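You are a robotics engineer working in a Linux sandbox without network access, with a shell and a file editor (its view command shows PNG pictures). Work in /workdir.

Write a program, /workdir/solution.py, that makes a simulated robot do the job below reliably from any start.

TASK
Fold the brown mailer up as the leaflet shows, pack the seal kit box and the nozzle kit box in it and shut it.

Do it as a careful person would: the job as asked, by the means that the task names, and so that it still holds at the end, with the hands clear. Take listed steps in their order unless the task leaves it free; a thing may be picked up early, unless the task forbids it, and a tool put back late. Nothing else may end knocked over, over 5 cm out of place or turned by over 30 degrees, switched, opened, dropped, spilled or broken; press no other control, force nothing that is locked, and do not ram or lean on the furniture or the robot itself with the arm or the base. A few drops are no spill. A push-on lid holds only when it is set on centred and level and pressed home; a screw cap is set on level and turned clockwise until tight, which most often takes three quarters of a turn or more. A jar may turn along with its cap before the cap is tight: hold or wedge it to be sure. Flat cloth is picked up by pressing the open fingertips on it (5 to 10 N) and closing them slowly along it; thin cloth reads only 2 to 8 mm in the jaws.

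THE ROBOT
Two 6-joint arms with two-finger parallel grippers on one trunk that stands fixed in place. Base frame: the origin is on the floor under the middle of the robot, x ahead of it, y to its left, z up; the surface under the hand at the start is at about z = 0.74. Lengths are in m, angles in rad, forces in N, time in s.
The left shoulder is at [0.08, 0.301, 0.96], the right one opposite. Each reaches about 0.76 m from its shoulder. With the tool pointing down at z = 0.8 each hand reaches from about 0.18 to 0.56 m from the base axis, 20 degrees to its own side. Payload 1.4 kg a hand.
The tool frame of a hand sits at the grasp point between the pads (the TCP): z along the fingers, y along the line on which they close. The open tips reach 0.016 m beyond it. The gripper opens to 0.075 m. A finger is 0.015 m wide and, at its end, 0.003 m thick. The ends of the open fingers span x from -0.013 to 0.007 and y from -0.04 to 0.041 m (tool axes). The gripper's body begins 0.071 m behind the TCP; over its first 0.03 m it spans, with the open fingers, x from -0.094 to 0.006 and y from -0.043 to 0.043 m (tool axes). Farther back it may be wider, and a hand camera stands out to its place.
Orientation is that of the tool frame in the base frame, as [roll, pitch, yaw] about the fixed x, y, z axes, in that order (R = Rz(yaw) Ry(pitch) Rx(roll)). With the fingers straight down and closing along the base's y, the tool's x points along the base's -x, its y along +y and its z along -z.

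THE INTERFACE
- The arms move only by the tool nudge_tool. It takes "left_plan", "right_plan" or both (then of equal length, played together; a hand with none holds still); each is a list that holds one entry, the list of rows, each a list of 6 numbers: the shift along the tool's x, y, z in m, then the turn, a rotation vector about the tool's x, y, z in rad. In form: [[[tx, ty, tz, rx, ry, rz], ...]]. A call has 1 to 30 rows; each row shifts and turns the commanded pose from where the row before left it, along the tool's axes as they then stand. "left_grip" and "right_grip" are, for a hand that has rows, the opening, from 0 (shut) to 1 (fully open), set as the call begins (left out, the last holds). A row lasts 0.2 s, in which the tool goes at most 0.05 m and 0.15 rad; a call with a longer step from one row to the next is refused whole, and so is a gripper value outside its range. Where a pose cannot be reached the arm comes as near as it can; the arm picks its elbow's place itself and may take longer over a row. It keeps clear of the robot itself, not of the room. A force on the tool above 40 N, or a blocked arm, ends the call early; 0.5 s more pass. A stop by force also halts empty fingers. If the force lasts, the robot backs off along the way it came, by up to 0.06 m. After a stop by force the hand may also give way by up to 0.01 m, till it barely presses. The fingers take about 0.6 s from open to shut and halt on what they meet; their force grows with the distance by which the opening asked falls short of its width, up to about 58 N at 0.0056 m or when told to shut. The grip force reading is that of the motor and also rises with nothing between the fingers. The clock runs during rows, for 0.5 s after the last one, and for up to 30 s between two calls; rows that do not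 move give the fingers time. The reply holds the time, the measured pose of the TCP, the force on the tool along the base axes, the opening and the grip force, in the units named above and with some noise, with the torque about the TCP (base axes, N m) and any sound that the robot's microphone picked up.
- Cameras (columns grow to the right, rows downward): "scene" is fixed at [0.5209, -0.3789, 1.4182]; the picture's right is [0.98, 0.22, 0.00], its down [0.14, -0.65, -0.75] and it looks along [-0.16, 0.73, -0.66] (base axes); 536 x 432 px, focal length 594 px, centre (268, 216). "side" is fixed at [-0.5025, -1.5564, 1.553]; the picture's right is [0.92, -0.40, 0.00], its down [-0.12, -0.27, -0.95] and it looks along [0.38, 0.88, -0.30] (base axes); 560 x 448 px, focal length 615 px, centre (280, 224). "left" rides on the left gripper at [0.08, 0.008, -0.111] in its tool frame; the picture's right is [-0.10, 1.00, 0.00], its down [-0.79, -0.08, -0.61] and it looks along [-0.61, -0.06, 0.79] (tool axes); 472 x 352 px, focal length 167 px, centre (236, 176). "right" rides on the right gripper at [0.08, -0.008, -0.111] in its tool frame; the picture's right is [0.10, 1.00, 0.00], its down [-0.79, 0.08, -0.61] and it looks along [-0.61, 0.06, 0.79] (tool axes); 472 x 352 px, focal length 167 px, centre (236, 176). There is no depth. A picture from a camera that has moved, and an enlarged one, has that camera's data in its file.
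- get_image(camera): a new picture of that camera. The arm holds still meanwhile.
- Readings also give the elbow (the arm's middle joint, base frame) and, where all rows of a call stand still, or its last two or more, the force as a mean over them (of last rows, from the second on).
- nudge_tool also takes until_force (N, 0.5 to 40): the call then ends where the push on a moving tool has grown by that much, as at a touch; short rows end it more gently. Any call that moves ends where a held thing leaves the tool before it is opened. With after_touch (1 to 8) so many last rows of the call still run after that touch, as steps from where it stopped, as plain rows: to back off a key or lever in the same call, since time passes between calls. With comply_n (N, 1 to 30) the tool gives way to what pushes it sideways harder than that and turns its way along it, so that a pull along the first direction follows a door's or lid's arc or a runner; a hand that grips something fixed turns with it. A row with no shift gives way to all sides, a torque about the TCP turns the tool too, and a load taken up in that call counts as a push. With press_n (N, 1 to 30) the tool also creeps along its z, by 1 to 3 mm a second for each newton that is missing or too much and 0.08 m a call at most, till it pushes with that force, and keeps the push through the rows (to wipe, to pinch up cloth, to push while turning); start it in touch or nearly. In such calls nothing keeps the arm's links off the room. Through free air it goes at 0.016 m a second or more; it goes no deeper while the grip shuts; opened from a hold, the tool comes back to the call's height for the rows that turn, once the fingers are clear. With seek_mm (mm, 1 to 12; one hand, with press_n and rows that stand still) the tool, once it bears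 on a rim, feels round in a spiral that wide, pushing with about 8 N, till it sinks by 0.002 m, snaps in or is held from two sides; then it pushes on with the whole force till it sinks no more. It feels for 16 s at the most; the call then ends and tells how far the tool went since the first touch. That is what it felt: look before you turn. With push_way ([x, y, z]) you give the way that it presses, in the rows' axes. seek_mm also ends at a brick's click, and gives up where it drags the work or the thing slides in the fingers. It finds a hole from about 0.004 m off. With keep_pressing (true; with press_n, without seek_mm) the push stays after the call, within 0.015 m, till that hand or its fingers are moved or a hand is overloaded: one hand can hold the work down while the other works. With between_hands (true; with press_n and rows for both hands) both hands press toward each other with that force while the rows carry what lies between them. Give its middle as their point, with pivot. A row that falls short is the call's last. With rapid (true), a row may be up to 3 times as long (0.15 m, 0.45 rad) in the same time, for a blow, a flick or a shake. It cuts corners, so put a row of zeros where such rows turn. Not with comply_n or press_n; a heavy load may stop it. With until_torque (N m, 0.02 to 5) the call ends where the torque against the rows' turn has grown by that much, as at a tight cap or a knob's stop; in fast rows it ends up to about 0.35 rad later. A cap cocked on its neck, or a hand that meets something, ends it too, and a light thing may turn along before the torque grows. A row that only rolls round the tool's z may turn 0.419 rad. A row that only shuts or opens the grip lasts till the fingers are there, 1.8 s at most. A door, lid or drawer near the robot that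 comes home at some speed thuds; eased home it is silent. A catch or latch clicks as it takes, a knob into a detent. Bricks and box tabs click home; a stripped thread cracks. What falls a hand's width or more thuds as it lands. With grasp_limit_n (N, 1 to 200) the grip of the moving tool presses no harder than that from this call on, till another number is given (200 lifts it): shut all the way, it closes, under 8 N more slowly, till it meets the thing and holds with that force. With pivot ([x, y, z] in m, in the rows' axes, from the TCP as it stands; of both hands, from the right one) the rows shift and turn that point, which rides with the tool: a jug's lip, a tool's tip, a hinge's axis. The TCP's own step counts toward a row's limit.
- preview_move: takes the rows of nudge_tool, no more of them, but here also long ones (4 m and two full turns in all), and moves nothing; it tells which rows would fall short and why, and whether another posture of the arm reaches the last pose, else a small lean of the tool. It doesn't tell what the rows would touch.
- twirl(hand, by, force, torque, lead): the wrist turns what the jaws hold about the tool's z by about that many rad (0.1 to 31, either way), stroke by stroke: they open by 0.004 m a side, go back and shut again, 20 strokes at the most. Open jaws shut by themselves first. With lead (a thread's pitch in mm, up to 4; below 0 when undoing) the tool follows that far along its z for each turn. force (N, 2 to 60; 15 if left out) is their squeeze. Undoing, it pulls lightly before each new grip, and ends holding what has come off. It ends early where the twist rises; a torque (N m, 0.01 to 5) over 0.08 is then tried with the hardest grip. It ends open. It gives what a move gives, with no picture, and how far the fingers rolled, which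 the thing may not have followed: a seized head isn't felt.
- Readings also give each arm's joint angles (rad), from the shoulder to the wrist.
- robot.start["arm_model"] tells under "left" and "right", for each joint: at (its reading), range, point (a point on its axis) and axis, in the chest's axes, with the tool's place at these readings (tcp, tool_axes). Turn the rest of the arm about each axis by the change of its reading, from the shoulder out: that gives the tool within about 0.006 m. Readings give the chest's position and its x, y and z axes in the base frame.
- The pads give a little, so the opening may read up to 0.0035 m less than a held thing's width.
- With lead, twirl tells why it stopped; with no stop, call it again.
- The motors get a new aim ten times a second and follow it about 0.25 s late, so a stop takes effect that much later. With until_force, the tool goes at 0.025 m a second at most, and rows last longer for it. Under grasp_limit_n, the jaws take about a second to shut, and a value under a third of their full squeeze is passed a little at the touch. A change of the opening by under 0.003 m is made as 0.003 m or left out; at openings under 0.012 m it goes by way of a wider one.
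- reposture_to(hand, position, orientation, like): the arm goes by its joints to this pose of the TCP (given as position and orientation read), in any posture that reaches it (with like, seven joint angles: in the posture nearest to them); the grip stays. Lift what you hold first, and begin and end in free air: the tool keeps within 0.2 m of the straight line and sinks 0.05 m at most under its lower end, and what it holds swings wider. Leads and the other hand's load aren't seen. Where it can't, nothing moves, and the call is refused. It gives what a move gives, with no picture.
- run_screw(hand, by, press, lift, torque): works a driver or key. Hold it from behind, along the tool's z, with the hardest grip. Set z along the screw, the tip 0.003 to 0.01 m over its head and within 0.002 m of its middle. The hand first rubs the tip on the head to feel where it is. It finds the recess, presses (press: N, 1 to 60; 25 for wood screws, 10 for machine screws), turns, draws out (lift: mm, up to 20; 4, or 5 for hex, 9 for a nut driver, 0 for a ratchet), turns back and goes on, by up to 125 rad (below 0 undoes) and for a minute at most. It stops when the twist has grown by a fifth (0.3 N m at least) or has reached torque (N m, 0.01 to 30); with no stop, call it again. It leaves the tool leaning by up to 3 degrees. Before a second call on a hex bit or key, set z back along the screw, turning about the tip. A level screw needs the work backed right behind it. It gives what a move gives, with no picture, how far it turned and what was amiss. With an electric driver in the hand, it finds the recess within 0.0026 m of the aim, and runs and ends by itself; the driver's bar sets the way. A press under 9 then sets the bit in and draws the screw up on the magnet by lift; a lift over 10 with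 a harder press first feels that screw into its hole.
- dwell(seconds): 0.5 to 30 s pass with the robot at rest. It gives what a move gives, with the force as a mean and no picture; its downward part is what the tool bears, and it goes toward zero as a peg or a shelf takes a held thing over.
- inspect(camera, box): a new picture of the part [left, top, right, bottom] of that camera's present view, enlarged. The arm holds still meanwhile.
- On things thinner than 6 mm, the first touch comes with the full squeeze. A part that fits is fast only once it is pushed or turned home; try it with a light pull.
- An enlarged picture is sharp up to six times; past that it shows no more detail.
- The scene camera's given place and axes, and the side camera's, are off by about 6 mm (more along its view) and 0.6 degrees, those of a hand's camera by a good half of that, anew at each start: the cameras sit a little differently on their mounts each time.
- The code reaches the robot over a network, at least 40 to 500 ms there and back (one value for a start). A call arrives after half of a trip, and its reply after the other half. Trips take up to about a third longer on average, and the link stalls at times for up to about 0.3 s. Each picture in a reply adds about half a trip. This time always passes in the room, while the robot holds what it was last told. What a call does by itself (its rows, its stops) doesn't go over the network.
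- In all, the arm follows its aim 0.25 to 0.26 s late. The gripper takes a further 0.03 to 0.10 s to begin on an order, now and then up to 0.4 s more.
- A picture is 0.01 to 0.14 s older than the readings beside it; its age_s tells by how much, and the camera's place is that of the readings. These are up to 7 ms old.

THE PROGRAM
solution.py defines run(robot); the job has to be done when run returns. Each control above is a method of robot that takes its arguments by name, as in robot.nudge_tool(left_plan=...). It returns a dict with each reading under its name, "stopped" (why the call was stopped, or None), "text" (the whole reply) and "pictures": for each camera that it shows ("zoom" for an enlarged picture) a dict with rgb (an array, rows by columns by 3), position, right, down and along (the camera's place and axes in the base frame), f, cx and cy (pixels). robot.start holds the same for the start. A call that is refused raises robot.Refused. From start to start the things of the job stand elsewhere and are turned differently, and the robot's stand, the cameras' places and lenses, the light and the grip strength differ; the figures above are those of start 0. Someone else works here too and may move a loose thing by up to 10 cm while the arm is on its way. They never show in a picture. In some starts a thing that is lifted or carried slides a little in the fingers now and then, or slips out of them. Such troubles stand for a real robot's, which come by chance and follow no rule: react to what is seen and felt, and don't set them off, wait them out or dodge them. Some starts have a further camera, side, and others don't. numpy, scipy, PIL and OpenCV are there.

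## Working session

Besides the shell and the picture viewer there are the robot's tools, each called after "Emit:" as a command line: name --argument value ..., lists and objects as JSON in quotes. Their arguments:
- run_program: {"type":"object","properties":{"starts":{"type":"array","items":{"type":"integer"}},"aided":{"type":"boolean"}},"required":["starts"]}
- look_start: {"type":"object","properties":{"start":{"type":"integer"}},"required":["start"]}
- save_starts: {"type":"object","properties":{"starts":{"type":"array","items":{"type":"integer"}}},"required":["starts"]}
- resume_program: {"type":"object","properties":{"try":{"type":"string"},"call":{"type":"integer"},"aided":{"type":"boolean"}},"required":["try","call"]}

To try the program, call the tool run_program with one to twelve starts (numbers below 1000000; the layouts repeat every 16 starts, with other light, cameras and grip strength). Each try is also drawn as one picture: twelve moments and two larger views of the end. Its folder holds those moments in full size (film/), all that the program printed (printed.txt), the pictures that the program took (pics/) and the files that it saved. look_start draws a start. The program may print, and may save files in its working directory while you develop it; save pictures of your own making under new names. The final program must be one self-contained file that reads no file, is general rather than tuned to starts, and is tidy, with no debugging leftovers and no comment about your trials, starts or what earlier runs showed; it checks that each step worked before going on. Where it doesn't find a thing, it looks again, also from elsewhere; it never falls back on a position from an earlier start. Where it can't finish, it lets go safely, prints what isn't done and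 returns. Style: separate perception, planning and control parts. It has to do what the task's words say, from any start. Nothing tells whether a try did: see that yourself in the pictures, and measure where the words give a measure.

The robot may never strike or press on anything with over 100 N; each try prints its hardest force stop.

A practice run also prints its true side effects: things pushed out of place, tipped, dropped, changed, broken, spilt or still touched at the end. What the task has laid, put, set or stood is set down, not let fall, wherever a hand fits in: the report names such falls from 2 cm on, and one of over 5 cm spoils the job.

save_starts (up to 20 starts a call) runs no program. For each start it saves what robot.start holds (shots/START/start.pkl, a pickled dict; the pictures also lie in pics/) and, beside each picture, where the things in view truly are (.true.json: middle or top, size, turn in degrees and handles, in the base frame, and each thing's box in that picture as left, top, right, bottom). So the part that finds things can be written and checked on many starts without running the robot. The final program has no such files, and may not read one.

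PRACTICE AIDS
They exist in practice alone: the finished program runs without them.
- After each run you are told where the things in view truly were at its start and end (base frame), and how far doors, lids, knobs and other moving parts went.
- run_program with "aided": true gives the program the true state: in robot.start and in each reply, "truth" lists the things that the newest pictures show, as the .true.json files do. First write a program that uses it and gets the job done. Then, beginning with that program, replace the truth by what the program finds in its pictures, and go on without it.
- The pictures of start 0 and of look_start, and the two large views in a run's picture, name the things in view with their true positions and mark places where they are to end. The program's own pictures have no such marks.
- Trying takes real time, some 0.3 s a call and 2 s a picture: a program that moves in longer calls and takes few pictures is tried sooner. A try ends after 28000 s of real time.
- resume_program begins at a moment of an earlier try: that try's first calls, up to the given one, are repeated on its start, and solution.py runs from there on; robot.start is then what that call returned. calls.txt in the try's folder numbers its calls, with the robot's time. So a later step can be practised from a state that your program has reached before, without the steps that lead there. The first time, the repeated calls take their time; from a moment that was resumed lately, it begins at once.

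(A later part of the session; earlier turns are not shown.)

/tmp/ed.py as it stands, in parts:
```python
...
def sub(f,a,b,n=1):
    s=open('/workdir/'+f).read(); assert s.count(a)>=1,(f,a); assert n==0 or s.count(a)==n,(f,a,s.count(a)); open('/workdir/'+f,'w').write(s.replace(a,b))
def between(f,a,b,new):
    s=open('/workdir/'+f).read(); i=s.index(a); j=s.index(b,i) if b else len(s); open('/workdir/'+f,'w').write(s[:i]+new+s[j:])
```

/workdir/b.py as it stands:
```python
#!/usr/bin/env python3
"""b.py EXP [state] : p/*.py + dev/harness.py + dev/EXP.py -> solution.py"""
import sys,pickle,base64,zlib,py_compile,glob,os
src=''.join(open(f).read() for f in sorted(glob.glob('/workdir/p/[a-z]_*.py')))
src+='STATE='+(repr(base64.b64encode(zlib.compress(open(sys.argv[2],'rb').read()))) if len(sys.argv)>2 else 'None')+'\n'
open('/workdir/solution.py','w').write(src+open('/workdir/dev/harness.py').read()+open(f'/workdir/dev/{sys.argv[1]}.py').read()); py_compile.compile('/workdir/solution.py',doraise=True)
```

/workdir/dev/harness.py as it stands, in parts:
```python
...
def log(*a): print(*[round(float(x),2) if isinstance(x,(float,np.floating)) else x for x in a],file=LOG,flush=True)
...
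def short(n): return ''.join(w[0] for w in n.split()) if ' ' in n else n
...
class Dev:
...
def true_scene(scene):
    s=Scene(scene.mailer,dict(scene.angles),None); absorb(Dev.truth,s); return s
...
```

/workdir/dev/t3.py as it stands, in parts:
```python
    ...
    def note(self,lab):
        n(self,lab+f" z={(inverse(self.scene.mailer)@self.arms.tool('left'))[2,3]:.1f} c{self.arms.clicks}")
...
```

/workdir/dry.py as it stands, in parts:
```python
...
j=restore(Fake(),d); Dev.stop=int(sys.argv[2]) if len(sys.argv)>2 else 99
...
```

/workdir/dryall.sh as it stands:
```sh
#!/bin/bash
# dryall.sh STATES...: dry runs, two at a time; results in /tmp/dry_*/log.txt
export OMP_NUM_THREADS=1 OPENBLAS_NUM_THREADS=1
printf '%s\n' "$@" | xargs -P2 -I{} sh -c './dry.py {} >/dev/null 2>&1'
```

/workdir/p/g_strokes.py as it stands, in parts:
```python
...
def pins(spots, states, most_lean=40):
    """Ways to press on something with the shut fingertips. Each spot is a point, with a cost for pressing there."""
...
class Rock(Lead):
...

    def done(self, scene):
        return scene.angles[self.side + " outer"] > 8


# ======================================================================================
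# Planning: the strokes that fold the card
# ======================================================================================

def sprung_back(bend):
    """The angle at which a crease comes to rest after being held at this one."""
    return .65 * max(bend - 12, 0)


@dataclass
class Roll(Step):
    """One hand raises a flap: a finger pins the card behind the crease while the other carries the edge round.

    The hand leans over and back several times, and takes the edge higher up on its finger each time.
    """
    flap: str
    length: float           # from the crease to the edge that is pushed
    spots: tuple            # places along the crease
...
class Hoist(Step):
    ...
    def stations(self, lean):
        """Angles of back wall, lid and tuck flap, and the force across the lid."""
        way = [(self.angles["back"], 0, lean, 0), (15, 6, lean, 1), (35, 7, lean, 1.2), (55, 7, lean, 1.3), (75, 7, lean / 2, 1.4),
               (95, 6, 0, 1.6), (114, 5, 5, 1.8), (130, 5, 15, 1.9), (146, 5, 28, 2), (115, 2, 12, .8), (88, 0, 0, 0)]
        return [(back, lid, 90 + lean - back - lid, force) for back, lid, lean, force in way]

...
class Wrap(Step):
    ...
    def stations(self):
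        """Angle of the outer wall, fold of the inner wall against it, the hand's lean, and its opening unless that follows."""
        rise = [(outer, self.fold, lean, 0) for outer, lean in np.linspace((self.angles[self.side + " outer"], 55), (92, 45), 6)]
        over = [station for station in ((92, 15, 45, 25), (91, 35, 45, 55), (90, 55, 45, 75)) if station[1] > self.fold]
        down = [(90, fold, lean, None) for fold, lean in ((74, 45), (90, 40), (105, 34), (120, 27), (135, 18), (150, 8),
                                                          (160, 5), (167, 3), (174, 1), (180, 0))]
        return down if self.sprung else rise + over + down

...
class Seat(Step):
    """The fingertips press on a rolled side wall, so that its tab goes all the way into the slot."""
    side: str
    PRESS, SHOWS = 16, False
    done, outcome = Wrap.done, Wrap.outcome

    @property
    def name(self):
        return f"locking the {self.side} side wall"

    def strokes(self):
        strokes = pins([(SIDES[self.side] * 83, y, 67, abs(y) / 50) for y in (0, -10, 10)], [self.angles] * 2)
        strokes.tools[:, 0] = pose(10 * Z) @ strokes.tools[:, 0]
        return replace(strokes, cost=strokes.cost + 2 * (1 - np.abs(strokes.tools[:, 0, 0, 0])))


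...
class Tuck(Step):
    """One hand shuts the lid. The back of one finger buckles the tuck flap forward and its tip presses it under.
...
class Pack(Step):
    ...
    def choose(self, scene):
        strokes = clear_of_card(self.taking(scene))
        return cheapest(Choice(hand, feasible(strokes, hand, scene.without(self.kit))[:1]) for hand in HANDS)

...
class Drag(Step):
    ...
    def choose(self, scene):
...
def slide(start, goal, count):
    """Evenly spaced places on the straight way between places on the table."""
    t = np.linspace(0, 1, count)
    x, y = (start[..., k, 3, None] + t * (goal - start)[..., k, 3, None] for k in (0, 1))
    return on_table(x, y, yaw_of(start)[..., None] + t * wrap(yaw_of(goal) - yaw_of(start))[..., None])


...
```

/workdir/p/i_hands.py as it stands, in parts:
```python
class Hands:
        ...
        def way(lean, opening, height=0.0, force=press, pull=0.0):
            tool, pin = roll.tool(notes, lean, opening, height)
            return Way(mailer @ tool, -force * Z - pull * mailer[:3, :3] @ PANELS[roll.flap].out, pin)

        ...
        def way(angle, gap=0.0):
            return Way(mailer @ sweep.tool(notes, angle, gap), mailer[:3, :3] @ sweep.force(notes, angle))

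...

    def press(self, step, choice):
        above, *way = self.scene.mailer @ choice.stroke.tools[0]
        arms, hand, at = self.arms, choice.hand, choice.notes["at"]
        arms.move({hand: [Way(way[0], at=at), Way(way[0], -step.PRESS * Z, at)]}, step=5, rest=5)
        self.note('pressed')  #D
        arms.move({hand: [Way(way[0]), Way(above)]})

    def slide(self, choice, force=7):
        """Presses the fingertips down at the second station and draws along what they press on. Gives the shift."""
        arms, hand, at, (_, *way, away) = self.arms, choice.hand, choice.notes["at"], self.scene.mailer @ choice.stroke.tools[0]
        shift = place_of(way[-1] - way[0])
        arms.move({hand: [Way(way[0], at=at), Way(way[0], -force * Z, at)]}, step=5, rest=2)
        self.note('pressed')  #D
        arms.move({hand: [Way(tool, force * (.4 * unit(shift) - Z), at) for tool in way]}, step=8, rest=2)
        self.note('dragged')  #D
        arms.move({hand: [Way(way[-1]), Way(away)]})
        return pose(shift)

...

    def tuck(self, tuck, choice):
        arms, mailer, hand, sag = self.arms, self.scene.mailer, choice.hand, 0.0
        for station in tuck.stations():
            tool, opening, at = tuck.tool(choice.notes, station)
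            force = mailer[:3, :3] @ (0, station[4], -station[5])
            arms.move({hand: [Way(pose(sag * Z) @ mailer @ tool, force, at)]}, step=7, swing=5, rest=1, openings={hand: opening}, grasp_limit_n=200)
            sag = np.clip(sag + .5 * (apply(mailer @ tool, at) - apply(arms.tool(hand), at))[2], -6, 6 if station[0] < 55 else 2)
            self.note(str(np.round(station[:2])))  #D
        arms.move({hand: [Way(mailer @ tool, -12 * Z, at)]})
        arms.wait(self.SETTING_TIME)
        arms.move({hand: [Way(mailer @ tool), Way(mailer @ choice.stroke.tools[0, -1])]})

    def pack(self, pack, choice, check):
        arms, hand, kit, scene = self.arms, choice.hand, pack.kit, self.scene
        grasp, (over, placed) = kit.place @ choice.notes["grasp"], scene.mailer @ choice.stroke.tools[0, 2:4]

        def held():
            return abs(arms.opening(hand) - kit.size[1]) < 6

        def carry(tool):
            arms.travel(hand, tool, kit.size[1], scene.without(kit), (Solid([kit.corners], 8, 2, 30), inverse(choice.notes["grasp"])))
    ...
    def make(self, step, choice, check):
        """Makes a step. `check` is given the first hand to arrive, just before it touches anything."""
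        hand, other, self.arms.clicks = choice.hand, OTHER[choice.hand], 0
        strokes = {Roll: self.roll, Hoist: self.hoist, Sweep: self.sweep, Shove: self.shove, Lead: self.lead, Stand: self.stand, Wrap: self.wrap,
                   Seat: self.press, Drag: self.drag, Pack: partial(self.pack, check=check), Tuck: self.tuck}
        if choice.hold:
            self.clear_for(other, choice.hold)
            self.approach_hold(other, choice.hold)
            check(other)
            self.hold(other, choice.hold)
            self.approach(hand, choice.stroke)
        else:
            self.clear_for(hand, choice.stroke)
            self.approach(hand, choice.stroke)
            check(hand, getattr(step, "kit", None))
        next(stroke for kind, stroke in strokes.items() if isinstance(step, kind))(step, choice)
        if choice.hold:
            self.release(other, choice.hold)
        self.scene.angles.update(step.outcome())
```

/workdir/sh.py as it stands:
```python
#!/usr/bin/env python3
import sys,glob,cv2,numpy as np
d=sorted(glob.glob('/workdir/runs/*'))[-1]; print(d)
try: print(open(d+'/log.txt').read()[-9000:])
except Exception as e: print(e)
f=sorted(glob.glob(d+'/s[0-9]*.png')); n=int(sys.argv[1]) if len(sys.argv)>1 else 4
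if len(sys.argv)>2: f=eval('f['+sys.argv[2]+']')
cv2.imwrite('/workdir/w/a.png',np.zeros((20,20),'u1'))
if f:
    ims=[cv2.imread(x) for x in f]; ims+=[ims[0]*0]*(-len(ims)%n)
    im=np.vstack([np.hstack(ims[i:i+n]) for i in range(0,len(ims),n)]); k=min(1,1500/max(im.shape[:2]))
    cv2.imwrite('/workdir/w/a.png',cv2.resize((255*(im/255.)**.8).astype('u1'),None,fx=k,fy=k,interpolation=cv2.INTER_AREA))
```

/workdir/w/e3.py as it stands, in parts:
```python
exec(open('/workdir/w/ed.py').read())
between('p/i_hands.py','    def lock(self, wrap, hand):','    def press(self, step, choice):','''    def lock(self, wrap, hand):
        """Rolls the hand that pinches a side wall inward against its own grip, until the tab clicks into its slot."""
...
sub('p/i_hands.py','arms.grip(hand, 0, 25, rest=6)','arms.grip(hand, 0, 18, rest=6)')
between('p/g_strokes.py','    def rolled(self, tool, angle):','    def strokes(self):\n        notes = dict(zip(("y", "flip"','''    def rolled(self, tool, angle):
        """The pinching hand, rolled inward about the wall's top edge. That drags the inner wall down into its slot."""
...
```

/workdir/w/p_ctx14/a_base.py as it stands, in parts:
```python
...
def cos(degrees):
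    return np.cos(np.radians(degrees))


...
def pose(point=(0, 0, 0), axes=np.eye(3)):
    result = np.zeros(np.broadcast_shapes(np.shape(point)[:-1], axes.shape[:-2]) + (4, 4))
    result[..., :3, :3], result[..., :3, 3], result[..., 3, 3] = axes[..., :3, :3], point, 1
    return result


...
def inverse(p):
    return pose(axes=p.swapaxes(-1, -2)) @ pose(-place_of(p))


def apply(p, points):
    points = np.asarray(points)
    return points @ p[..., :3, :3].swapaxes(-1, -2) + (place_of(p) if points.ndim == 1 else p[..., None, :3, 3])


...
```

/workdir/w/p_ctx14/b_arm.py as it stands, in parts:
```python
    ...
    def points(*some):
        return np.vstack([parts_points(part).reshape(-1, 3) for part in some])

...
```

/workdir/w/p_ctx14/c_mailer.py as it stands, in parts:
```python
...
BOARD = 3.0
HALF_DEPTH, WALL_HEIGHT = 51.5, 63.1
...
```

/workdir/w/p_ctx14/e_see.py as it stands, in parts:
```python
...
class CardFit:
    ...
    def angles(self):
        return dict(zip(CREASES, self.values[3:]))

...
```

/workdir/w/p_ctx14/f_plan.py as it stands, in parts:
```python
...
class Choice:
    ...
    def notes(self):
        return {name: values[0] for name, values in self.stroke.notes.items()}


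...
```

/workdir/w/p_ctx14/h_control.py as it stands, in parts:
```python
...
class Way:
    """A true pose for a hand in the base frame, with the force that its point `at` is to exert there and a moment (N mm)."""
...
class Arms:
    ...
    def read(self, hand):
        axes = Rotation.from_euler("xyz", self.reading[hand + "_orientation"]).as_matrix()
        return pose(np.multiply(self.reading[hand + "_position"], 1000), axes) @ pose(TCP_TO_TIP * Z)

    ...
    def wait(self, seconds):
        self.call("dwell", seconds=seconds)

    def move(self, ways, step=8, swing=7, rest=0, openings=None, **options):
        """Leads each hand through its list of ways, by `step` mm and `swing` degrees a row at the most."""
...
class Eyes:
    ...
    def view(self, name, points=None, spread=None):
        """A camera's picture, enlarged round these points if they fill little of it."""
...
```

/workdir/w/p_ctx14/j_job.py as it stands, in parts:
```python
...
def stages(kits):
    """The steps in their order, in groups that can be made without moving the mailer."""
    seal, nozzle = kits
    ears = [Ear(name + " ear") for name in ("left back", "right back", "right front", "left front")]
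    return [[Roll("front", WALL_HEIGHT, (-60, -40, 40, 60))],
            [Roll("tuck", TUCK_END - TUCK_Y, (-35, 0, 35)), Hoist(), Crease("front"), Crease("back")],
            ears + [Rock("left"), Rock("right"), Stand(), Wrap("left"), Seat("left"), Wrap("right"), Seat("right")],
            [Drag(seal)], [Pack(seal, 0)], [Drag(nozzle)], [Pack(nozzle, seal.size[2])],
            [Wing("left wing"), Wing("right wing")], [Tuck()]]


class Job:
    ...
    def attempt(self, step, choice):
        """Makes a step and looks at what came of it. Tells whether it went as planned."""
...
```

```bash
cd /workdir && cat > dev/t4.py <<'E'
def main(j):
    Dev.watch=("shutting",); Dev.side=True
    s=Tuck(angles=dict(j.scene.angles)); j.attempt(s,s.choose(j.scene))
E
./b.py t4 runs/080_start40/22.st; (./dryall.sh runs/080_start32/14.st runs/080_start33/12.st runs/080_start36/17.st runs/080_start47/03.st $(ls runs/080_start41/*.st | tail -1) runs/080_start34/00.st runs/080_start39/00.st > /tmp/dry_all.txt 2>&1 &) ; ls runs/080_start41/*.st | tail -1
```

```text
runs/080_start41/21.st
```

Emit:
resume_program --try "runs/080_start40" --call 926 --aided true

```text
start 40: the program ran to its end; ended at 1869 s after 58 calls; force stops 0; side effects: none; picture: runs/084_start40/film.png
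truly, at the start (base frame, m): brown mailer middle [0.412, -0.061, 0.741], turned -128.0 degrees; seal kit box middle [0.732, 0.028, 0.75], turned -110.0 degrees; brown mailer inside top [0.415, -0.063, 0.743], turned -128.0 degrees; nozzle kit box middle [0.356, -0.317, 0.75], turned -75.0 degrees; brown mailer front wall middle [0.347, -0.01, 0.741], turned to 0.0 degrees (shut 90.0, open 0.0); brown mailer right front ear middle [0.281, -0.095, 0.741], turned to -0.0 degrees (shut 90.0, open 0.0); brown mailer left front ear middle [0.415, 0.074, 0.741], turned to -0.0 degrees (shut 90.0, open 0.0); brown mailer right wall top middle [0.316, -0.182, 0.741], turned to -0.0 degrees (shut 90.0, open 0.0); brown mailer right inner wall middle [0.295, -0.209, 0.741], turned to -0.0 degrees (shut 90.0, open 0.0); brown mailer right outer wall middle [0.338, -0.155, 0.741], turned to -0.0 degrees (shut 90.0, open 0.0); brown mailer left outer wall middle [0.486, 0.033, 0.741], turned to -0.0 degrees (shut 90.0, open 0.0); port cap middle [0.176, -0.279, 0.751], turned -135.0 degrees; brown mailer right back ear middle [0.409, -0.196, 0.741], turned to 0.0 degrees (shut 90.0, open 0.0); inlet valve middle [0.217, -0.334, 0.753], turned -135.0 degrees; brown mailer left wall top middle [0.508, 0.061, 0.741], turned to -0.0 degrees (shut 90.0, open 0.0); inlet valve middle [0.26, -0.377, 0.753], turned -110.0 degrees
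truly, at the end (base frame, m): brown mailer middle [0.368, -0.025, 0.741], turned -70.0 degrees; seal kit box middle [0.361, -0.022, 0.753], turned 111.0 degrees; brown mailer inside top [0.372, -0.023, 0.743], turned -70.0 degrees; nozzle kit box middle [0.364, -0.023, 0.773], turned -70.0 degrees; inlet valve middle [0.302, -0.419, 0.753], turned -85.0 degrees; inlet valve middle [0.26, -0.377, 0.753], turned -110.0 degrees; inlet valve middle [0.217, -0.334, 0.753], turned -135.0 degrees; port cap middle [0.176, -0.279, 0.751], turned -135.0 degrees; brown mailer right wall top middle [0.397, -0.104, 0.804], turned to 90.6 degrees (shut 90.0, open 0.0); brown mailer right front ear middle [0.37, -0.114, 0.772], turned to 89.4 degrees (shut 90.0, open 0.0); brown mailer right outer wall middle [0.399, -0.108, 0.773], turned to 89.6 degrees (shut 90.0, open 0.0); leaflet middle [0.375, -0.627, 0.873], turned -135.0 degrees; brown mailer right inner wall middle [0.396, -0.101, 0.774], turned to 88.8 degrees (shut 90.0, open 0.0); brown mailer right lid wing middle [0.395, -0.094, 0.779], turned to 95.8 degrees (shut 90.0, open 0.0); brown mailer left wall top middle [0.338, 0.055, 0.805], turned to 89.6 degrees (shut 90.0, open 0.0); brown mailer right back ear middle [0.424, -0.095, 0.771], turned to 89.5 degrees (shut 90.0, open 0.0)
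truly, parts that move: brown mailer front wall turns from 90 (shut) to 0 (open) degrees: 0 at the start, 0 to 147.2 on the way, 89.2 at the end; brown mailer right front ear turns from 90 (shut) to 0 (open) degrees: -0 at the start, -25.2 to 156.8 on the way, 89.4 at the end; brown mailer left front ear turns from 90 (shut) to 0 (open) degrees: -0 at the start, -25.2 to 153.6 on the way, 89.4 at the end; brown mailer right wall top turns from 90 (shut) to 0 (open) degrees: -0 at the start, -0.1 to 98.6 on the way, 90.6 at the end; brown mailer right inner wall turns from 90 (shut) to 0 (open) degrees: -0 at the start, -0.1 to 110.3 on the way, 88.8 at the end; brown mailer right outer wall turns from 90 (shut) to 0 (open) degrees: -0 at the start, -0.3 to 90.5 on the way, 89.6 at the end; brown mailer left outer wall turns from 90 (shut) to 0 (open) degrees: -0 at the start, -0.1 to 90.4 on the way, 89.6 at the end; brown mailer right back ear turns from 90 (shut) to 0 (open) degrees: 0 at the start, -25.4 to 155.4 on the way, 89.5 at the end
```

```bash
cd /workdir && ./sh.py 6 | sed -e 's/  */ /g' | cut -c1-230
```

```text
/workdir/runs/084_start40
STEP shutting the lid right 0.2 x=0.0 flip=-1.0 pitch=0.0
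 [933] [ 2. -7.] R err[ 0.7 -0.6 5.6] w41.6 dM=[-0.3 -1.3 -0.2] 
 [935] [ 6 18] R err[-0.1 5.4 8.8] w55.4 dM=[-0.2 -1.5 -0.4] lid=7 tuck=4
 [937] [ 7 36] R err[-0.6 3.6 7.3] w55.4 dM=[-0.4 -0.8 -0.2] lid=6 tuck=35
 [939] [ 8 55] R err[1.6 2.1 0.6] w55.4 dM=[-0.2 -0.8 -0.1] lid=11 tuck=51
 [941] [11 72] R err[2.1 1.5 4.4] w55.4 dM=[-0.1 -0.9 -0.1] lid=15 tuck=54
 [943] [14 88] R err[ 2.8 -0.8 3.1] w55.4 dM=[-0.2 -1. -0. ] lid=19 tuck=76
 [945] [ 17 103] R err[ 2.7 -6.3 0.7] w55.6 dM=[-0.2 -0.8 -0.1] lid=25 tuck=91
 [947] [ 20 114] R err[ 2.7 -9.8 0.1] w45.8 dM=[-0.1 -0.8 -0.1] lid=30 tuck=101
 ! 948 stopped in row 3 (right hand): the held thing left the tool; the commanded pose is now the measured one
 [950] [ 25 122] R err[ 1.4 -10.5 -2.1] w39.5 dM=[-0.2 -2. -0.1] lid=32 tuck=115
 [952] [ 35 122] R err[ 1.9 -9.4 -9. ] w39.5 dM=[-0.1 -2. -0.1] lid=44 tuck=119
 [954] [ 45 122] R err[ 2.1 -8.6 -12.7] w39.5 dM=[-0.2 -1.9 -0.2] lid=53 tuck=117
 [956] [ 55 122] R err[ 1.4 -8.9 -13.7] w39.5 dM=[-0.3 -2.2 -0.3] lid=61 tuck=114
 ! 957 stopped in row 3 (right hand): the held thing left the tool; the commanded pose is now the measured one
 [959] [ 63 122] R err[ 2.5 -10.5 -13.1] w39.0 dM=[-0.3 1.7 -0.4] lid=73 tuck=103
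 [961] [ 68 118] R err[ 2.7 -11.3 -10.7] w42.1 dM=[ 0. 1.6 -0.3] lid=76 tuck=102
 [963] [ 70 101] R err[ 2.8 -16.2 -14.5] w45.2 dM=[ 0.4 1. -0.1] lid=81 tuck=98
 [965] [ 72 100] R err[ 2.7 -15.7 -13.7] w48.4 dM=[ 0.4 1. -0.1] lid=83 tuck=96
 [967] [75 98] R err[ 2.3 -13.1 -12. ] w54.3 dM=[-0. 0.7 0.1] lid=84 tuck=96
 [969] [79 96] R err[ 1.1 -10.6 -10.4] w62.4 dM=[-0. 0.8 0.1] lid=86 tuck=94
 [971] [85 92] R err[ 1. -6.5 -11. ] w70.5 dM=[ 0.1 2.1 -0.2] lid=92 tuck=88
 [973] [92 88] R err[ 0.6 -5.5 -4.3] w70.2 dM=[ 0.1 2.1 -0.2] lid=92 tuck=88
 look60 [980] t=1369 ag=0.84/590 dM=[ 0.4 1.9 -0.1] lid=85 tuck=76 ERR [0.1 0. 0. ] 
 look61 [983] t=1371 ag=0.91/652 dM=[-0.1 0.1 -0. ] lid=83 tuck=90 ERR [-0. 0.2 -0. ] 
took 1372.11
```

View /workdir/w/a.png

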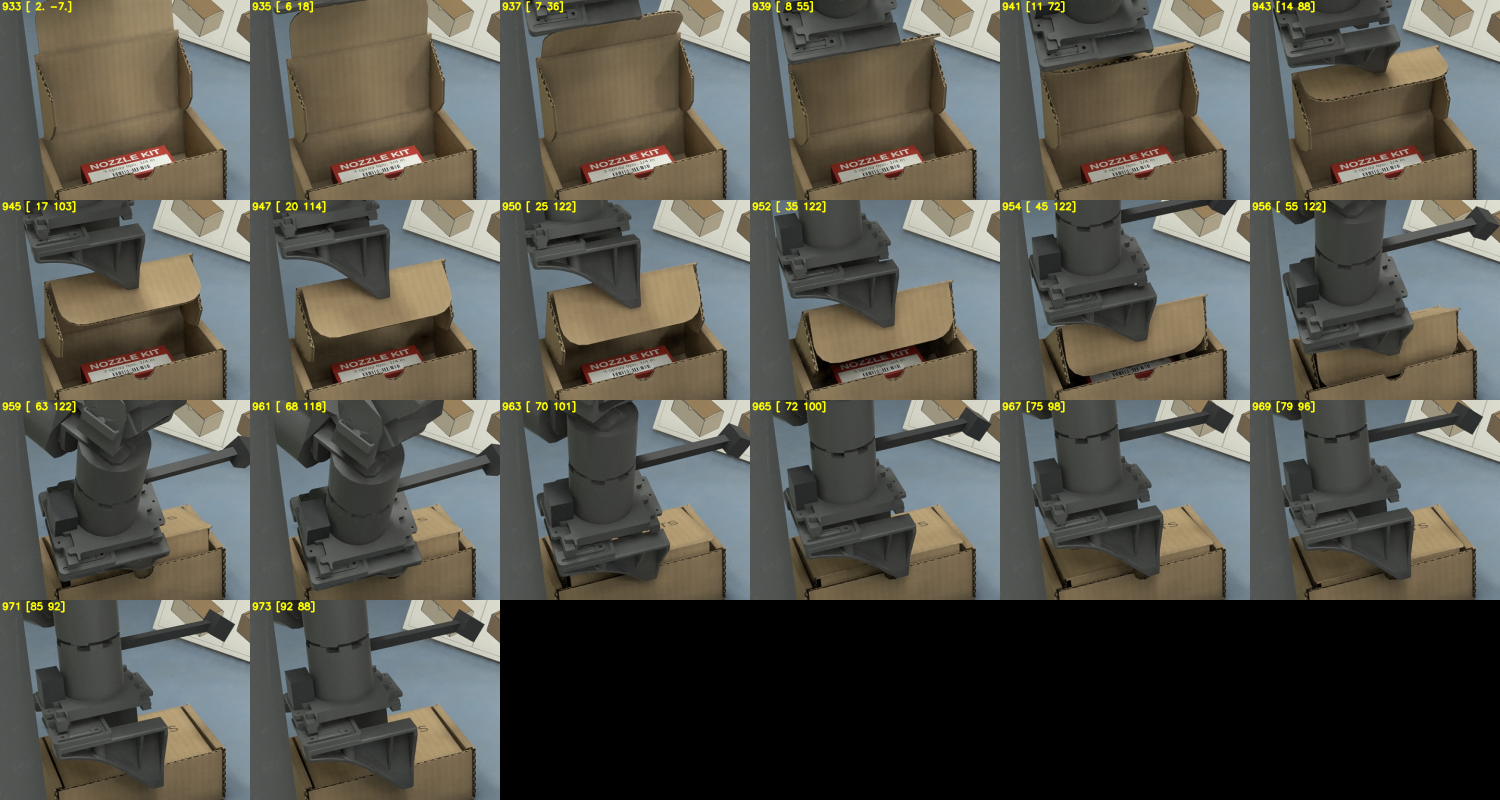

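```bash
cd /workdir && cat > w/e4.py <<'E'
exec(open('/workdir/w/ed.py').read())
between('p/i_hands.py','    def tuck(self, tuck, choice):','    def pack(self, pack','''    def tuck(self, tuck, choice):
        arms, mailer, hand, lead = self.arms, self.scene.mailer, choice.hand, np.zeros(3)
        for station in tuck.stations():
            tool, opening, at = tuck.tool(choice.notes, station)
            force = mailer[:3, :3] @ (0, station[4], -station[5])
            arms.move({hand: [Way(mailer @ pose(lead) @ tool, force, at)]}, step=7, swing=5, rest=1, openings={hand: opening}, grasp_limit_n=200)
            lag = apply(tool, at) - apply(inverse(mailer) @ arms.tool(hand), at)
            lead = np.clip(lead + .6 * (lag - 3 * Y), (0, 0, -6), (0, 15, 10 if station[0] < 55 else 2))
            self.note(f'{np.round(station[:2])} lag {lag[1:]}')  #D
        arms.move({hand: [Way(mailer @ tool, -12 * Z, at)]})
        arms.wait(self.SETTING_TIME)
        arms.move({hand: [Way(mailer @ tool), Way(mailer @ choice.stroke.tools[0, -1])]})

''')
between('p/i_hands.py','    def press(self, step, choice):','    def slide(self','''    def press(self, step, choice):
        arms, hand, at, (above, *way) = self.arms, choice.hand, choice.notes["at"], self.scene.mailer @ choice.stroke.tools[0]
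        arms.move({hand: [Way(tool, at=at) for tool in way] + [Way(way[-1], -step.PRESS * Z, at)]}, step=5, rest=2)
        self.note('pressed')  #D
        arms.wait(step.SECONDS)
        arms.move({hand: [Way(way[-1]), Way(above)]})

''')
sub('p/i_hands.py','Seat: self.press,','Seat: self.press, Shut: self.press,')
sub('p/g_strokes.py','''    PRESS, SHOWS = 16, False
    done, outcome''','''    PRESS, SECONDS, SHOWS = 16, 1, False
    done, outcome''')
sub('p/g_strokes.py','''    def done(self, scene):
        return scene.angles["lid"] > 85 and scene.angles["tuck"] > 80
''','''    def done(self, scene):
        return scene.angles["lid"] > 70 and scene.angles["tuck"] > 75


class Shut(Step):
    """The fingertips hold the lid down until its crease has given up enough of its spring for the lid to stay."""
    name = "pressing the lid home"
    PRESS, SECONDS, SHOWS = 12, 30, False

    def strokes(self):
        states = [self.angles] + [{**self.angles, "lid": 91, "tuck": 89}]
        strokes = pins([(x, -22, WALL_HEIGHT + BOARD, abs(x) / 50) for x in (0, -25, 25)], states)
        strokes.tools[:, 0] = pose((14 + 74 * cos(self.angles["lid"])) * Z) @ strokes.tools[:, 0]
        return replace(strokes, held=("lid",))

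    def outcome(self):
        return {"lid": 91, "tuck": 89}

    def done(self, scene):
        return scene.angles["lid"] > 88
''')
sub('p/j_job.py','[Tuck()]]','[Tuck(), Shut()]]')
E
python3 w/e4.py; cat > dev/t4.py <<'E'
def truly(j,lab):
    Dev.truth=[]; j.eyes.view('scene',j.scene.points()); t=true_scene(j.scene); log('TRUE',lab,j.arms.reading['time'],*[f'{short(k)}={t.angles[k]:.1f}' for k in ('lid','tuck','front','back','left wing','right wing') if k in Dev.seen])
def main(j):
    Dev.watch=(); Dev.side=True
    s=Tuck(angles=dict(j.scene.angles)); j.attempt(s,s.choose(j.scene)); truly(j,'tuck'); j.arms.wait(20); truly(j,'later')
    for k in range(3):
        if not s.done(j.scene): return
        p=Shut(angles=dict(j.scene.angles)); j.attempt(p,p.choose(j.scene)); truly(j,'shut'); j.arms.wait(20); truly(j,'later')
E
./b.py t4 runs/080_start40/22.st; for d in /tmp/dry_080*; do echo $d $(grep -c STEP $d/log.txt) $(grep -c MOVE $d/log.txt); grep -E "ABORT|FINISH|took|TROUBLE|Error" $d/log.txt | cut -c1-160; done
```

```text
/tmp/dry_080_start32 2 1
ABORT Traceback (most recent call last):
KeyError: 'right_grasp_force'
calls 521 took 7.29
/tmp/dry_080_start33 2 1
ABORT Traceback (most recent call last):
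KeyError: 'left_grasp_force'
calls 420 took 13.94
/tmp/dry_080_start34 16 4
ABORT Traceback (most recent call last):
KeyError: 'left_grasp_force'
calls 324 took 113.54
/tmp/dry_080_start36 0 0
ABORT there is no room for it
calls 571 took 4.13
/tmp/dry_080_start39 15 3
ABORT Traceback (most recent call last):
KeyError: 'left_grasp_force'
calls 309 took 102.99
/tmp/dry_080_start41 3 2
FINISHED
calls 664 took 17.75
/tmp/dry_080_start47 11 2
ABORT Traceback (most recent call last):
KeyError: 'left_grasp_force'
calls 367 took 65.12
```

Emit:
resume_program --try "runs/080_start40" --call 926 --aided true

```text
start 40: the program ran to its end; ended at 2103 s after 86 calls; force stops 0; side effects: none; picture: runs/085_start40/film.png
truly, at the start (base frame, m): brown mailer middle [0.412, -0.061, 0.741], turned -128.0 degrees; seal kit box middle [0.732, 0.028, 0.75], turned -110.0 degrees; brown mailer inside top [0.415, -0.063, 0.743], turned -128.0 degrees; nozzle kit box middle [0.356, -0.317, 0.75], turned -75.0 degrees; brown mailer front wall middle [0.347, -0.01, 0.741], turned to 0.0 degrees (shut 90.0, open 0.0); brown mailer right front ear middle [0.281, -0.095, 0.741], turned to -0.0 degrees (shut 90.0, open 0.0); brown mailer left front ear middle [0.415, 0.074, 0.741], turned to -0.0 degrees (shut 90.0, open 0.0); brown mailer right wall top middle [0.316, -0.182, 0.741], turned to -0.0 degrees (shut 90.0, open 0.0); brown mailer right inner wall middle [0.295, -0.209, 0.741], turned to -0.0 degrees (shut 90.0, open 0.0); brown mailer right outer wall middle [0.338, -0.155, 0.741], turned to -0.0 degrees (shut 90.0, open 0.0); brown mailer left outer wall middle [0.486, 0.033, 0.741], turned to -0.0 degrees (shut 90.0, open 0.0); port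 cap middle [0.176, -0.279, 0.751], turned -135.0 degrees; brown mailer right back ear middle [0.409, -0.196, 0.741], turned to 0.0 degrees (shut 90.0, open 0.0); inlet valve middle [0.217, -0.334, 0.753], turned -135.0 degrees; brown mailer left wall top middle [0.508, 0.061, 0.741], turned to -0.0 degrees (shut 90.0, open 0.0); inlet valve middle [0.26, -0.377, 0.753], turned -110.0 degrees
truly, at the end (base frame, m): brown mailer middle [0.367, -0.024, 0.741], turned -69.0 degrees; nozzle kit box middle [0.363, -0.023, 0.773], turned -69.0 degrees; inlet valve middle [0.302, -0.419, 0.753], turned -85.0 degrees; inlet valve middle [0.26, -0.377, 0.753], turned -110.0 degrees; inlet valve middle [0.217, -0.334, 0.753], turned -135.0 degrees; port cap middle [0.176, -0.279, 0.751], turned -135.0 degrees; brown mailer right wall top middle [0.398, -0.104, 0.804], turned to 90.6 degrees (shut 90.0, open 0.0); brown mailer right front ear middle [0.37, -0.114, 0.772], turned to 89.4 degrees (shut 90.0, open 0.0); leaflet middle [0.375, -0.627, 0.873], turned -135.0 degrees; brown mailer right outer wall middle [0.399, -0.107, 0.773], turned to 89.6 degrees (shut 90.0, open 0.0); brown mailer right inner wall middle [0.396, -0.1, 0.774], turned to 88.7 degrees (shut 90.0, open 0.0); brown mailer right lid wing middle [0.395, -0.094, 0.779], turned to 95.7 degrees (shut 90.0, open 0.0); brown mailer left wall top middle [0.337, 0.055, 0.805], turned to 89.6 degrees (shut 90.0, open 0.0); brown mailer left outer wall middle [0.336, 0.059, 0.773], turned to 89.6 degrees (shut 90.0, open 0.0); brown mailer left inner wall middle [0.338, 0.052, 0.774], turned to 89.7 degrees (shut 90.0, open 0.0); brown mailer left lid wing middle [0.342, 0.047, 0.779], turned to 93.1 degrees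 (shut 90.0, open 0.0)
truly, parts that move: brown mailer front wall turns from 90 (shut) to 0 (open) degrees: 0 at the start, 0 to 90.6 on the way, 89.2 at the end; brown mailer right front ear turns from 90 (shut) to 0 (open) degrees: -0 at the start, -0 to 89.5 on the way, 89.4 at the end; brown mailer left front ear turns from 90 (shut) to 0 (open) degrees: -0 at the start, -0 to 89.5 on the way, 89.4 at the end; brown mailer right wall top turns from 90 (shut) to 0 (open) degrees: -0 at the start, -0 to 91.1 on the way, 90.6 at the end; brown mailer right inner wall turns from 90 (shut) to 0 (open) degrees: -0 at the start, -0 to 88.7 on the way, 88.7 at the end; brown mailer right outer wall turns from 90 (shut) to 0 (open) degrees: -0 at the start, -0 to 89.6 on the way, 89.6 at the end; brown mailer left outer wall turns from 90 (shut) to 0 (open) degrees: -0 at the start, -0 to 89.6 on the way, 89.6 at the end; brown mailer right back ear turns from 90 (shut) to 0 (open) degrees: 0 at the start, 0 to 0 on the way, 0 at the end
```

```bash
cd /workdir && ./sh.py 6 | sed -e 's/  */ /g' | cut -c1-200
```

```text
/workdir/runs/085_start40
STEP shutting the lid right 0.2 x=0.0 flip=-1.0 pitch=0.0
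 [932] [ 2. -7.] lag [ 0.2 -4.1] R err[ 0.6 -0.2 4.1] w41.6 
 [933] [ 6 18] lag [-6.4 -5. ] R err[-0.4 5.9 7.9] w55.4 
 [934] [ 7 36] lag [-2.8 2.3] R err[0.6 2.6 3.4] w55.4 
 [935] [ 8 55] lag [-1.5 4.6] R err[ 1.9 1.5 -0.6] w55.4 
 [936] [11 72] lag [-1.7 -1.8] R err[2.2 1.6 3.2] w55.4 
 [937] [14 88] lag [-0. -1.1] R err[ 3. -0.1 3.7] w55.4 
 [938] [ 17 103] lag [5.1 1.7] R err[ 3.2 -5. 0.9] w55.6 
 [939] [ 20 114] lag [7.2 0.7] R err[ 3. -8.5 0.7] w45.8 
 [940] [ 25 122] lag [ 4.7 -1.5] R err[ 2.7 -8.5 2.4] w39.3 
 [941] [ 35 122] lag [5.2 2.7] R err[ 2.4 -9.9 -1.2] w39.5 
 [942] [ 45 122] lag [5.2 5. ] R err[ 3.1 -11.1 -5.1] w39.5 
 [943] [ 55 122] lag [4.6 6. ] R err[ 3.4 -11.6 -9.1] w39.5 
 [944] [ 63 122] lag [5. 9.2] R err[ 3.4 -12.8 -12.2] w39.5 
 [945] [ 68 118] lag [4.5 9. ] R err[ 3.8 -13.4 -12.2] w40.6 
 [946] [ 70 101] lag [ 3.1 10.7] R err[ 3.8 -14. -11.5] w43.7 
 [947] [ 72 100] lag [ 3. 10.4] R err[ 3.8 -13.7 -11.1] w47.8 
 [948] [75 98] lag [0.7 8.8] R err[ 4.7 -11.3 -9.6] w53.8 
 [949] [79 96] lag [-2.6 6.4] R err[ 3.5 -6.6 -7.6] w61.9 
 [950] [85 92] lag [-5.3 8.1] R err[ 2.5 -0.6 -9.6] w69.9 
 [951] [92 88] lag [-4.5 2.8] R err[ 2.4 3.7 -5. ] w70.2 
 look60 [958] t=47 ag=0.92/654 dM=[0.1 1.8 0.5] lid=83 tuck=89 ERR [ 0.4 0.3 -0. ] 
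TRUE tuck 1857.8 rw=95.8
TRUE later 1880.6 rw=95.8
STEP pressing the lid home left 0.0 at=[ 0. -0. 0.]
 [969] pressed L err[-3. -5.4 -5.9] w0.0 
 look61 [976] t=94 ag=0.91/650 dM=[-0.2 -0. -0. ] ERR [ 0.2 0.2 -0. ] 
TRUE shut 1935.7 rw=95.7
TRUE later 1958.0 rw=95.7
STEP pressing the lid home left 0.0 at=[ 0. -0. 0.]
 [986] pressed L err[-2.6 -5.2 -5.7] w0.0 
 look62 [993] t=138 ag=0.91/658 dM=[-0.1 -0.1 -0.1] ERR [ 0.2 0.3 -0.1] 
TRUE shut 2011.6 rw=95.7
TRUE later 2033.9 rw=95.7
STEP pressing the lid home left 0.0 at=[ 0. -0. 0.]
 [1002] pressed L err[-1.3 -1.5 -5.6] w0.0 
 look63 [1008] t=180 ag=0.91/651 dM=[-0.1 -0.1 0. ] ERR [0.2 0.3 0. ] 
TRUE shut 2080.9 rw=95.7
TRUE later 2103.2 rw=95.7
took 189.16
```

```bash
cd /workdir && sed -n 1,260p p/e_see.py
```

```text
# ======================================================================================
# Perception: pictures
# ======================================================================================

class View:
    """A picture with the true pose of its camera and what its colours show."""
    CARD, TABLE = .37, -.31         # log(red / blue) in white light

    def __init__(self, picture, camera, spread=(0, 0)):
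        self.camera, self.f, self.centre = camera, picture["f"], vec(picture["cx"], picture["cy"]) - .5
        self.spread = np.repeat(vec(*spread), 3)        # how far the camera's pose may be off, in mm and degrees
        red, green, blue = np.log(cv2.GaussianBlur(picture["rgb"].astype(np.float32), (0, 0), .7) + 8).transpose(2, 0, 1)
        casts, some = np.arange(-.1, .24, .01), (red - blue)[::4, ::4]
        votes = [sum(np.sqrt((np.abs(some - cast - tone) < .03).sum()) for tone in (self.CARD, self.TABLE)) for cast in casts]
        self.warmth, self.light = red - blue - np.float32(casts[np.argmax(votes)]), (red + green + blue) / 3
        self.tint = green - (red + blue) / 2
        self.card = (self.warmth > .19) & (self.warmth < .85) & (np.abs(self.tint - .07) < .13)
        self.table = (np.abs(self.warmth - self.TABLE) < .13) & (np.abs(self.tint - .02) < .09)
        self.white = (np.abs(self.warmth) < .18) & (self.light > np.median(self.light[self.table | self.card]) + .2)
        self.evidence = self.card.astype(np.float32) - self.table

    def pixels(self, points, camera=None):
        local = apply(inverse(self.camera if camera is None else camera), points)
        return self.centre + self.f * local[..., :2] / np.maximum(local[..., 2:], 1)

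    @staticmethod
    def sample(image, pixels, outside=np.nan):
        return cv2.remap(image.astype(np.float32, copy=False), np.atleast_3d(pixels).astype(np.float32), None,
                         cv2.INTER_LINEAR, borderValue=outside)

    def from_above(self, image, cells, height=0.0):
        """The image laid out on a map of the plane at this height above the table."""
        points = np.concatenate([cells, np.full(cells.shape[:2] + (1,), TABLE_Z + height)], -1)
        return self.sample(image, self.pixels(points), 0)

    def steepness(self, cells):
        """How far the picture can be trusted for these cells of the table: not at all at a grazing angle."""
        slope = (self.camera[2, 3] - TABLE_Z) / (np.linalg.norm(cells - place_of(self.camera)[:2], axis=-1) + 1)
        return np.clip(2 * slope - .6, 0, 1).astype(np.float32)

    def silhouette(self, solids, camera=None):
        """The pixels covered by convex solids, given by their corners."""
        mask = np.zeros(self.light.shape, np.uint8)
        for solid in solids:
            corners = np.rint(np.clip(self.pixels(solid, camera), -2e3, 2e3) * 16).astype(np.int32)
            cv2.fillConvexPoly(mask, cv2.convexHull(corners), 1, shift=4)
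        return mask

    def covered(self, image, solids, camera):
        """The image summed over the silhouette of convex solids, in mm^2."""
        mask = self.silhouette(solids, camera)
        return cv2.mean(image, mask)[0] * cv2.countNonZero(mask) * (apply(inverse(camera), solids[0].mean(0))[2] / self.f) ** 2


def map_cells(cell, low=(-200, -900), high=(1100, 900)):
    """The middles of the cells of a map of the table's plane."""
    return np.stack(np.meshgrid(*(np.arange(a + cell / 2, b, cell) for a, b in zip(low, high)), indexing="ij"), -1)


def match_outline(evidence, cells, outline_at, yaws):
    """The pose at which an outline holds the most evidence and has the least round it, and its score (1 at best)."""
    found = []
    for yaw in yaws:
        inside = (outline_at(yaw) > 0).astype(np.float32)
        pattern = 1.6 * inside - .6 * cv2.dilate(inside, np.ones((9, 9)))
        scores = cv2.matchTemplate(evidence, pattern, cv2.TM_CCORR) / np.abs(pattern).sum()
        found.append((scores.max(), *cells[tuple(np.add(np.unravel_index(scores.argmax(), scores.shape), len(pattern) // 2))], yaw))
    score, *place = max(found)
    return on_table(*vec(*place)), score


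def draw_map(outlines, cell, yaw, reach):
    """Outlines as a map round their origin; each cell holds the number of its outline, counted from 1."""
    cells = np.zeros((2 * round(reach / cell) + 1,) * 2, np.uint8)
    for number, outline in enumerate(outlines, 1):
        corners = (outline @ turn(Z, yaw)[:2, :2].T)[:, ::-1] / cell + len(cells) // 2
        cv2.fillPoly(cells, [np.rint(corners * 16).astype(np.int32)], number, shift=4)
    return cells


def nudged(camera, change):
    return camera @ pose(change[:3], from_rotvec(np.radians(change[3:])))


# ======================================================================================
# Perception: the mailer
# ======================================================================================

def blank_map(cell, yaw=0.0):
    return draw_map([panel.outline for panel in PANELS.values()], cell, yaw, 300)


def find_blank(views):
    """The pose of the flat blank that best explains these pictures, and how well they bear it out."""
    cells = map_cells(5)
    evidence = np.array([view.from_above(view.evidence, cells) for view in views])
    return match_outline(evidence.sum(0) / np.maximum(np.abs(evidence).sum(0), 1), cells, partial(blank_map, 5), range(-180, 180, 3))


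class Rims:
    """Points along the outlines of the flat blank's panels, with the way out of the panel at each."""

    def __init__(self, step):
        rows = []
        for number, panel in enumerate(PANELS.values()):
            for a, b in zip(panel.outline, np.roll(panel.outline, -1, 0)):
                count = int(np.linalg.norm(b - a) / step)
                rows += [(number, *(a + (b - a) * (k + .5) / count), BOARD / 2, *unit(b - a)[::-1] * (1, -1), 0) for k in range(count)]
        rows = np.array(rows)
        self.owner, self.points, self.outward = rows[:, 0].astype(int), rows[:, 1:4], rows[:, 4:]

    def placed(self, poses, which=slice(None), lift=0.0):
        mine = poses[self.owner[which]]
        return np.einsum("nij,nj->ni", mine[:, :3, :3], self.points[which] + np.multiply.outer(lift, Z)) + place_of(mine)

    def contours(self, poses, eye):
        """Those seen from here against something else: their numbers, the face that the contour lies on (as a lift),
        the way across the contour, and whether there is card behind it."""
        points, axes = self.placed(poses), poses[self.owner, :3, :3]
        outward, normal = np.einsum("nij,nj->ni", axes, self.outward), axes[..., 2]
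        across = unit(np.cross(np.cross(normal, outward), points - eye))
        across *= np.where((across * outward).sum(1) < 0, -1, 1)[:, None]
        lift = np.sign((across * normal).sum(1)) * BOARD / 2
        before, behind = np.split(gap_to_card(poses, eye, np.vstack([points - outward, points + lift[:, None] * normal + 2.5 * across])), 2)
        which = np.flatnonzero((before > -4) & (behind > 8))
        return which, lift[which], across[which], np.isfinite(behind[which])


BLANK, RIMS = blank_map(1), Rims(5)
OUTLINES = np.array([np.c_[np.pad(panel.outline, ((0, 12 - len(panel.outline)), (0, 0)), "edge"), np.full(12, BOARD / 2)]
                     for panel in PANELS.values()])


def gap_to_card(poses, eye, points):
    """How far beyond each point the line of sight first meets the card (below 0: in front of it)."""
    back = inverse(poses).astype(np.float32)
    start, way = apply(back, eye.astype(np.float32))[:, None], unit(points - eye).astype(np.float32) @ back[:, :3, :3].swapaxes(1, 2)
    length = (BOARD / 2 - start[..., 2]) / (way[..., 2] + np.float32(1e-7))
    cells = (np.clip(start[..., k] + length * way[..., k] + len(BLANK) / 2, 0, len(BLANK) - 1).astype(np.int32) for k in (0, 1))
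    hit = BLANK[tuple(cells)] == np.arange(1, len(poses) + 1)[:, None]
    return np.where(hit, length, np.inf).min(0) - np.linalg.norm(points - eye, axis=1)


CREASES = list(PANELS)[1:]


class CardFit:
    """Fits the mailer to pictures. The values are x, y, yaw, the crease angles, and six for the error of each camera."""
    SHAPE = 3 + len(CREASES)

    def __init__(self, views, mailer, angles, place_spread=(0, 0), angle_spreads=None):
        self.views = views
        self.expected = np.r_[place_of(mailer)[:2], yaw_of(mailer), [angles.get(name, 0) for name in CREASES], np.zeros(6 * len(views))]
        self.spreads = np.r_[np.repeat(place_spread, (2, 1)), [(angle_spreads or {}).get(name, 0) for name in CREASES],
                             np.ravel([view.spread for view in views])]
        self.values = self.expected.copy()

    @property
    def mailer(self):
        return on_table(*self.values[:3])

    @property
    def angles(self):
        return dict(zip(CREASES, self.values[3:]))

    @staticmethod
    def poses(values):
        return on_table(*values[:3]) @ np.array(list(panel_poses(dict(zip(CREASES, values[3:]))).values()))

    def cameras(self, values):
        return [nudged(view.camera, change) for view, change in zip(self.views, values[self.SHAPE:].reshape(-1, 6))]

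    def overlap(self, values):
        """The area of the mailer's outline that shows as card, less that which shows as table (mm^2 a picture)."""
        solids = apply(self.poses(values), OUTLINES)
        return np.mean([view.covered(view.evidence, solids, camera) for view, camera in zip(self.views, self.cameras(values))])

    def likeness(self, values):
        """The overlap, with credit for the contours that run over other card where the pictures have an edge."""
        poses = self.poses(values)
        all_edges = [self.edges(view, camera, poses, 2) for view, camera in zip(self.views, self.cameras(values))]
        return self.overlap(values) + 14 * np.mean([(edges.found - .35)[edges.on_card & edges.shown].sum() for edges in all_edges])

    def scan(self, index, candidates, score):
        trials = np.tile(self.values, (len(candidates), 1))
        trials[:, index] = candidates
        self.values = max(trials, key=score)

    def edges(self, view, camera, poses, reach):
        """Looks across each contour for its edge in the picture, up to `reach` pixels to either side."""
        which, lift, across, on_card = RIMS.contours(poses, place_of(camera))
        points = RIMS.placed(poses, which, lift)
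        pixels = view.pixels(points, camera)
        normals = view.pixels(points + across, camera) - pixels
        scale, normals = np.linalg.norm(normals, axis=1), unit(normals)
        offsets = np.arange(-reach - 2.5, reach + 2.6, .5)
        lines = pixels[:, None] + offsets[:, None] * normals[:, None]
        warmth, light, card = (view.sample(image, lines) for image in (view.warmth, view.light, view.card))
        step = np.nan_to_num(np.where(on_card[:, None], 2 * np.abs(light[:, :-4] - light[:, 4:]), warmth[:, :-4] - warmth[:, 4:]))
        proper = (card[:, :-10] > .5) & np.where(on_card[:, None], card[:, 10:] > .5, card[:, 10:] < .5)
        strength = np.where(proper, step[:, 3:-3], 0)
        best = (np.minimum(strength, .3) + .3 * strength) * np.exp(-.5 * (offsets[5:-5] / reach) ** 2)
        near = best.argmax(1)[:, None] + np.arange(1, 6)
        weights = np.maximum(np.take_along_axis(step, near, 1), 1e-4) ** 2
        shift = (weights * offsets[near + 2]).sum(1) / weights.sum(1)
        found = np.take_along_axis(strength, near[:, :1] - 1, 1)[:, 0] > .13
        return Edges(which, lift, normals, pixels + shift[:, None] * normals, scale, on_card, found, np.abs(view.sample(view.evidence, pixels[:, None] - 3 * normals[:, None], 0))[:, 0] > .5)

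    def misses(self, values, all_edges):
        poses = self.poses(values)
        return np.concatenate([((view.pixels(RIMS.placed(poses, edges.which, edges.lift), camera) - edges.pixels) * edges.normals).sum(1)
                               for view, camera, edges in zip(self.views, self.cameras(values), all_edges)])

    def refine(self, reaches):
        """Draws the contours onto the edges, looking less far for them each time."""
        free = np.flatnonzero(self.spreads)
        for reach in reaches:
            poses = self.poses(self.values)
            all_edges = [self.edges(view, camera, poses, reach) for view, camera in zip(self.views, self.cameras(self.values))]
            scale, on_card, found, shown = (np.concatenate([getattr(edges, name) for edges in all_edges]) for name in ("scale", "on_card", "found", "shown"))
            misses = self.misses(self.values, all_edges)
            slopes = np.array([self.misses(self.values + .02 * step, all_edges) - misses for step in np.eye(len(self.values))[free]]).T / .02
            change, noise = np.zeros(len(free)), np.hypot(.5, np.where(on_card, 1.5, .4) * scale)
            for _ in range(5):
                weights = found / (noise ** 2 + (misses + slopes @ change) ** 2 / max(1, reach / 5) ** 2) / 4
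                information = (slopes.T * weights) @ slopes + np.diag(self.spreads[free] ** -2)
                change = -np.linalg.solve(information, (slopes.T * weights) @ misses + (self.values - self.expected)[free] / self.spreads[free] ** 2)
            self.values[free] += change
        self.doubts = np.zeros_like(self.values)
        self.doubts[free] = np.sqrt(np.diag(np.linalg.inv(information)))
        met = found & (np.abs(misses + slopes @ change) < 3 * noise)
        self.count, self.agreement = (met & ~on_card).sum(), (met & ~on_card).sum() / max(((shown | met) & ~on_card).sum(), 1)
        self.all_edges, self.met = all_edges, met
        return self


@dataclass
class Edges:
    which: np.ndarray
    lift: np.ndarray
    normals: np.ndarray
    pixels: np.ndarray
    scale: np.ndarray
    on_card: np.ndarray
    found: np.ndarray
    shown: np.ndarray


def locked(angles):
    """The creases that rolled side walls hold square."""
    sums = {side: sum(angles[f"{side} {name}"] for name in ("outer", "top", "inner")) for side in SIDES}
    rolled = [side for side in SIDES if angles[side + " outer"] > 80 and sums[side] > 255]
    return [name for name in CREASES if "wing" not in name and name.split()[0] in rolled + ["front", "back"] * (len(rolled) // 2)]


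def fit_mailer(views, guesses, loose):
    """Fits the mailer, starting from the best of some guesses at its place and shape; the first is the likeliest.

    The creases named in `loose` may have any angle.
    """
```

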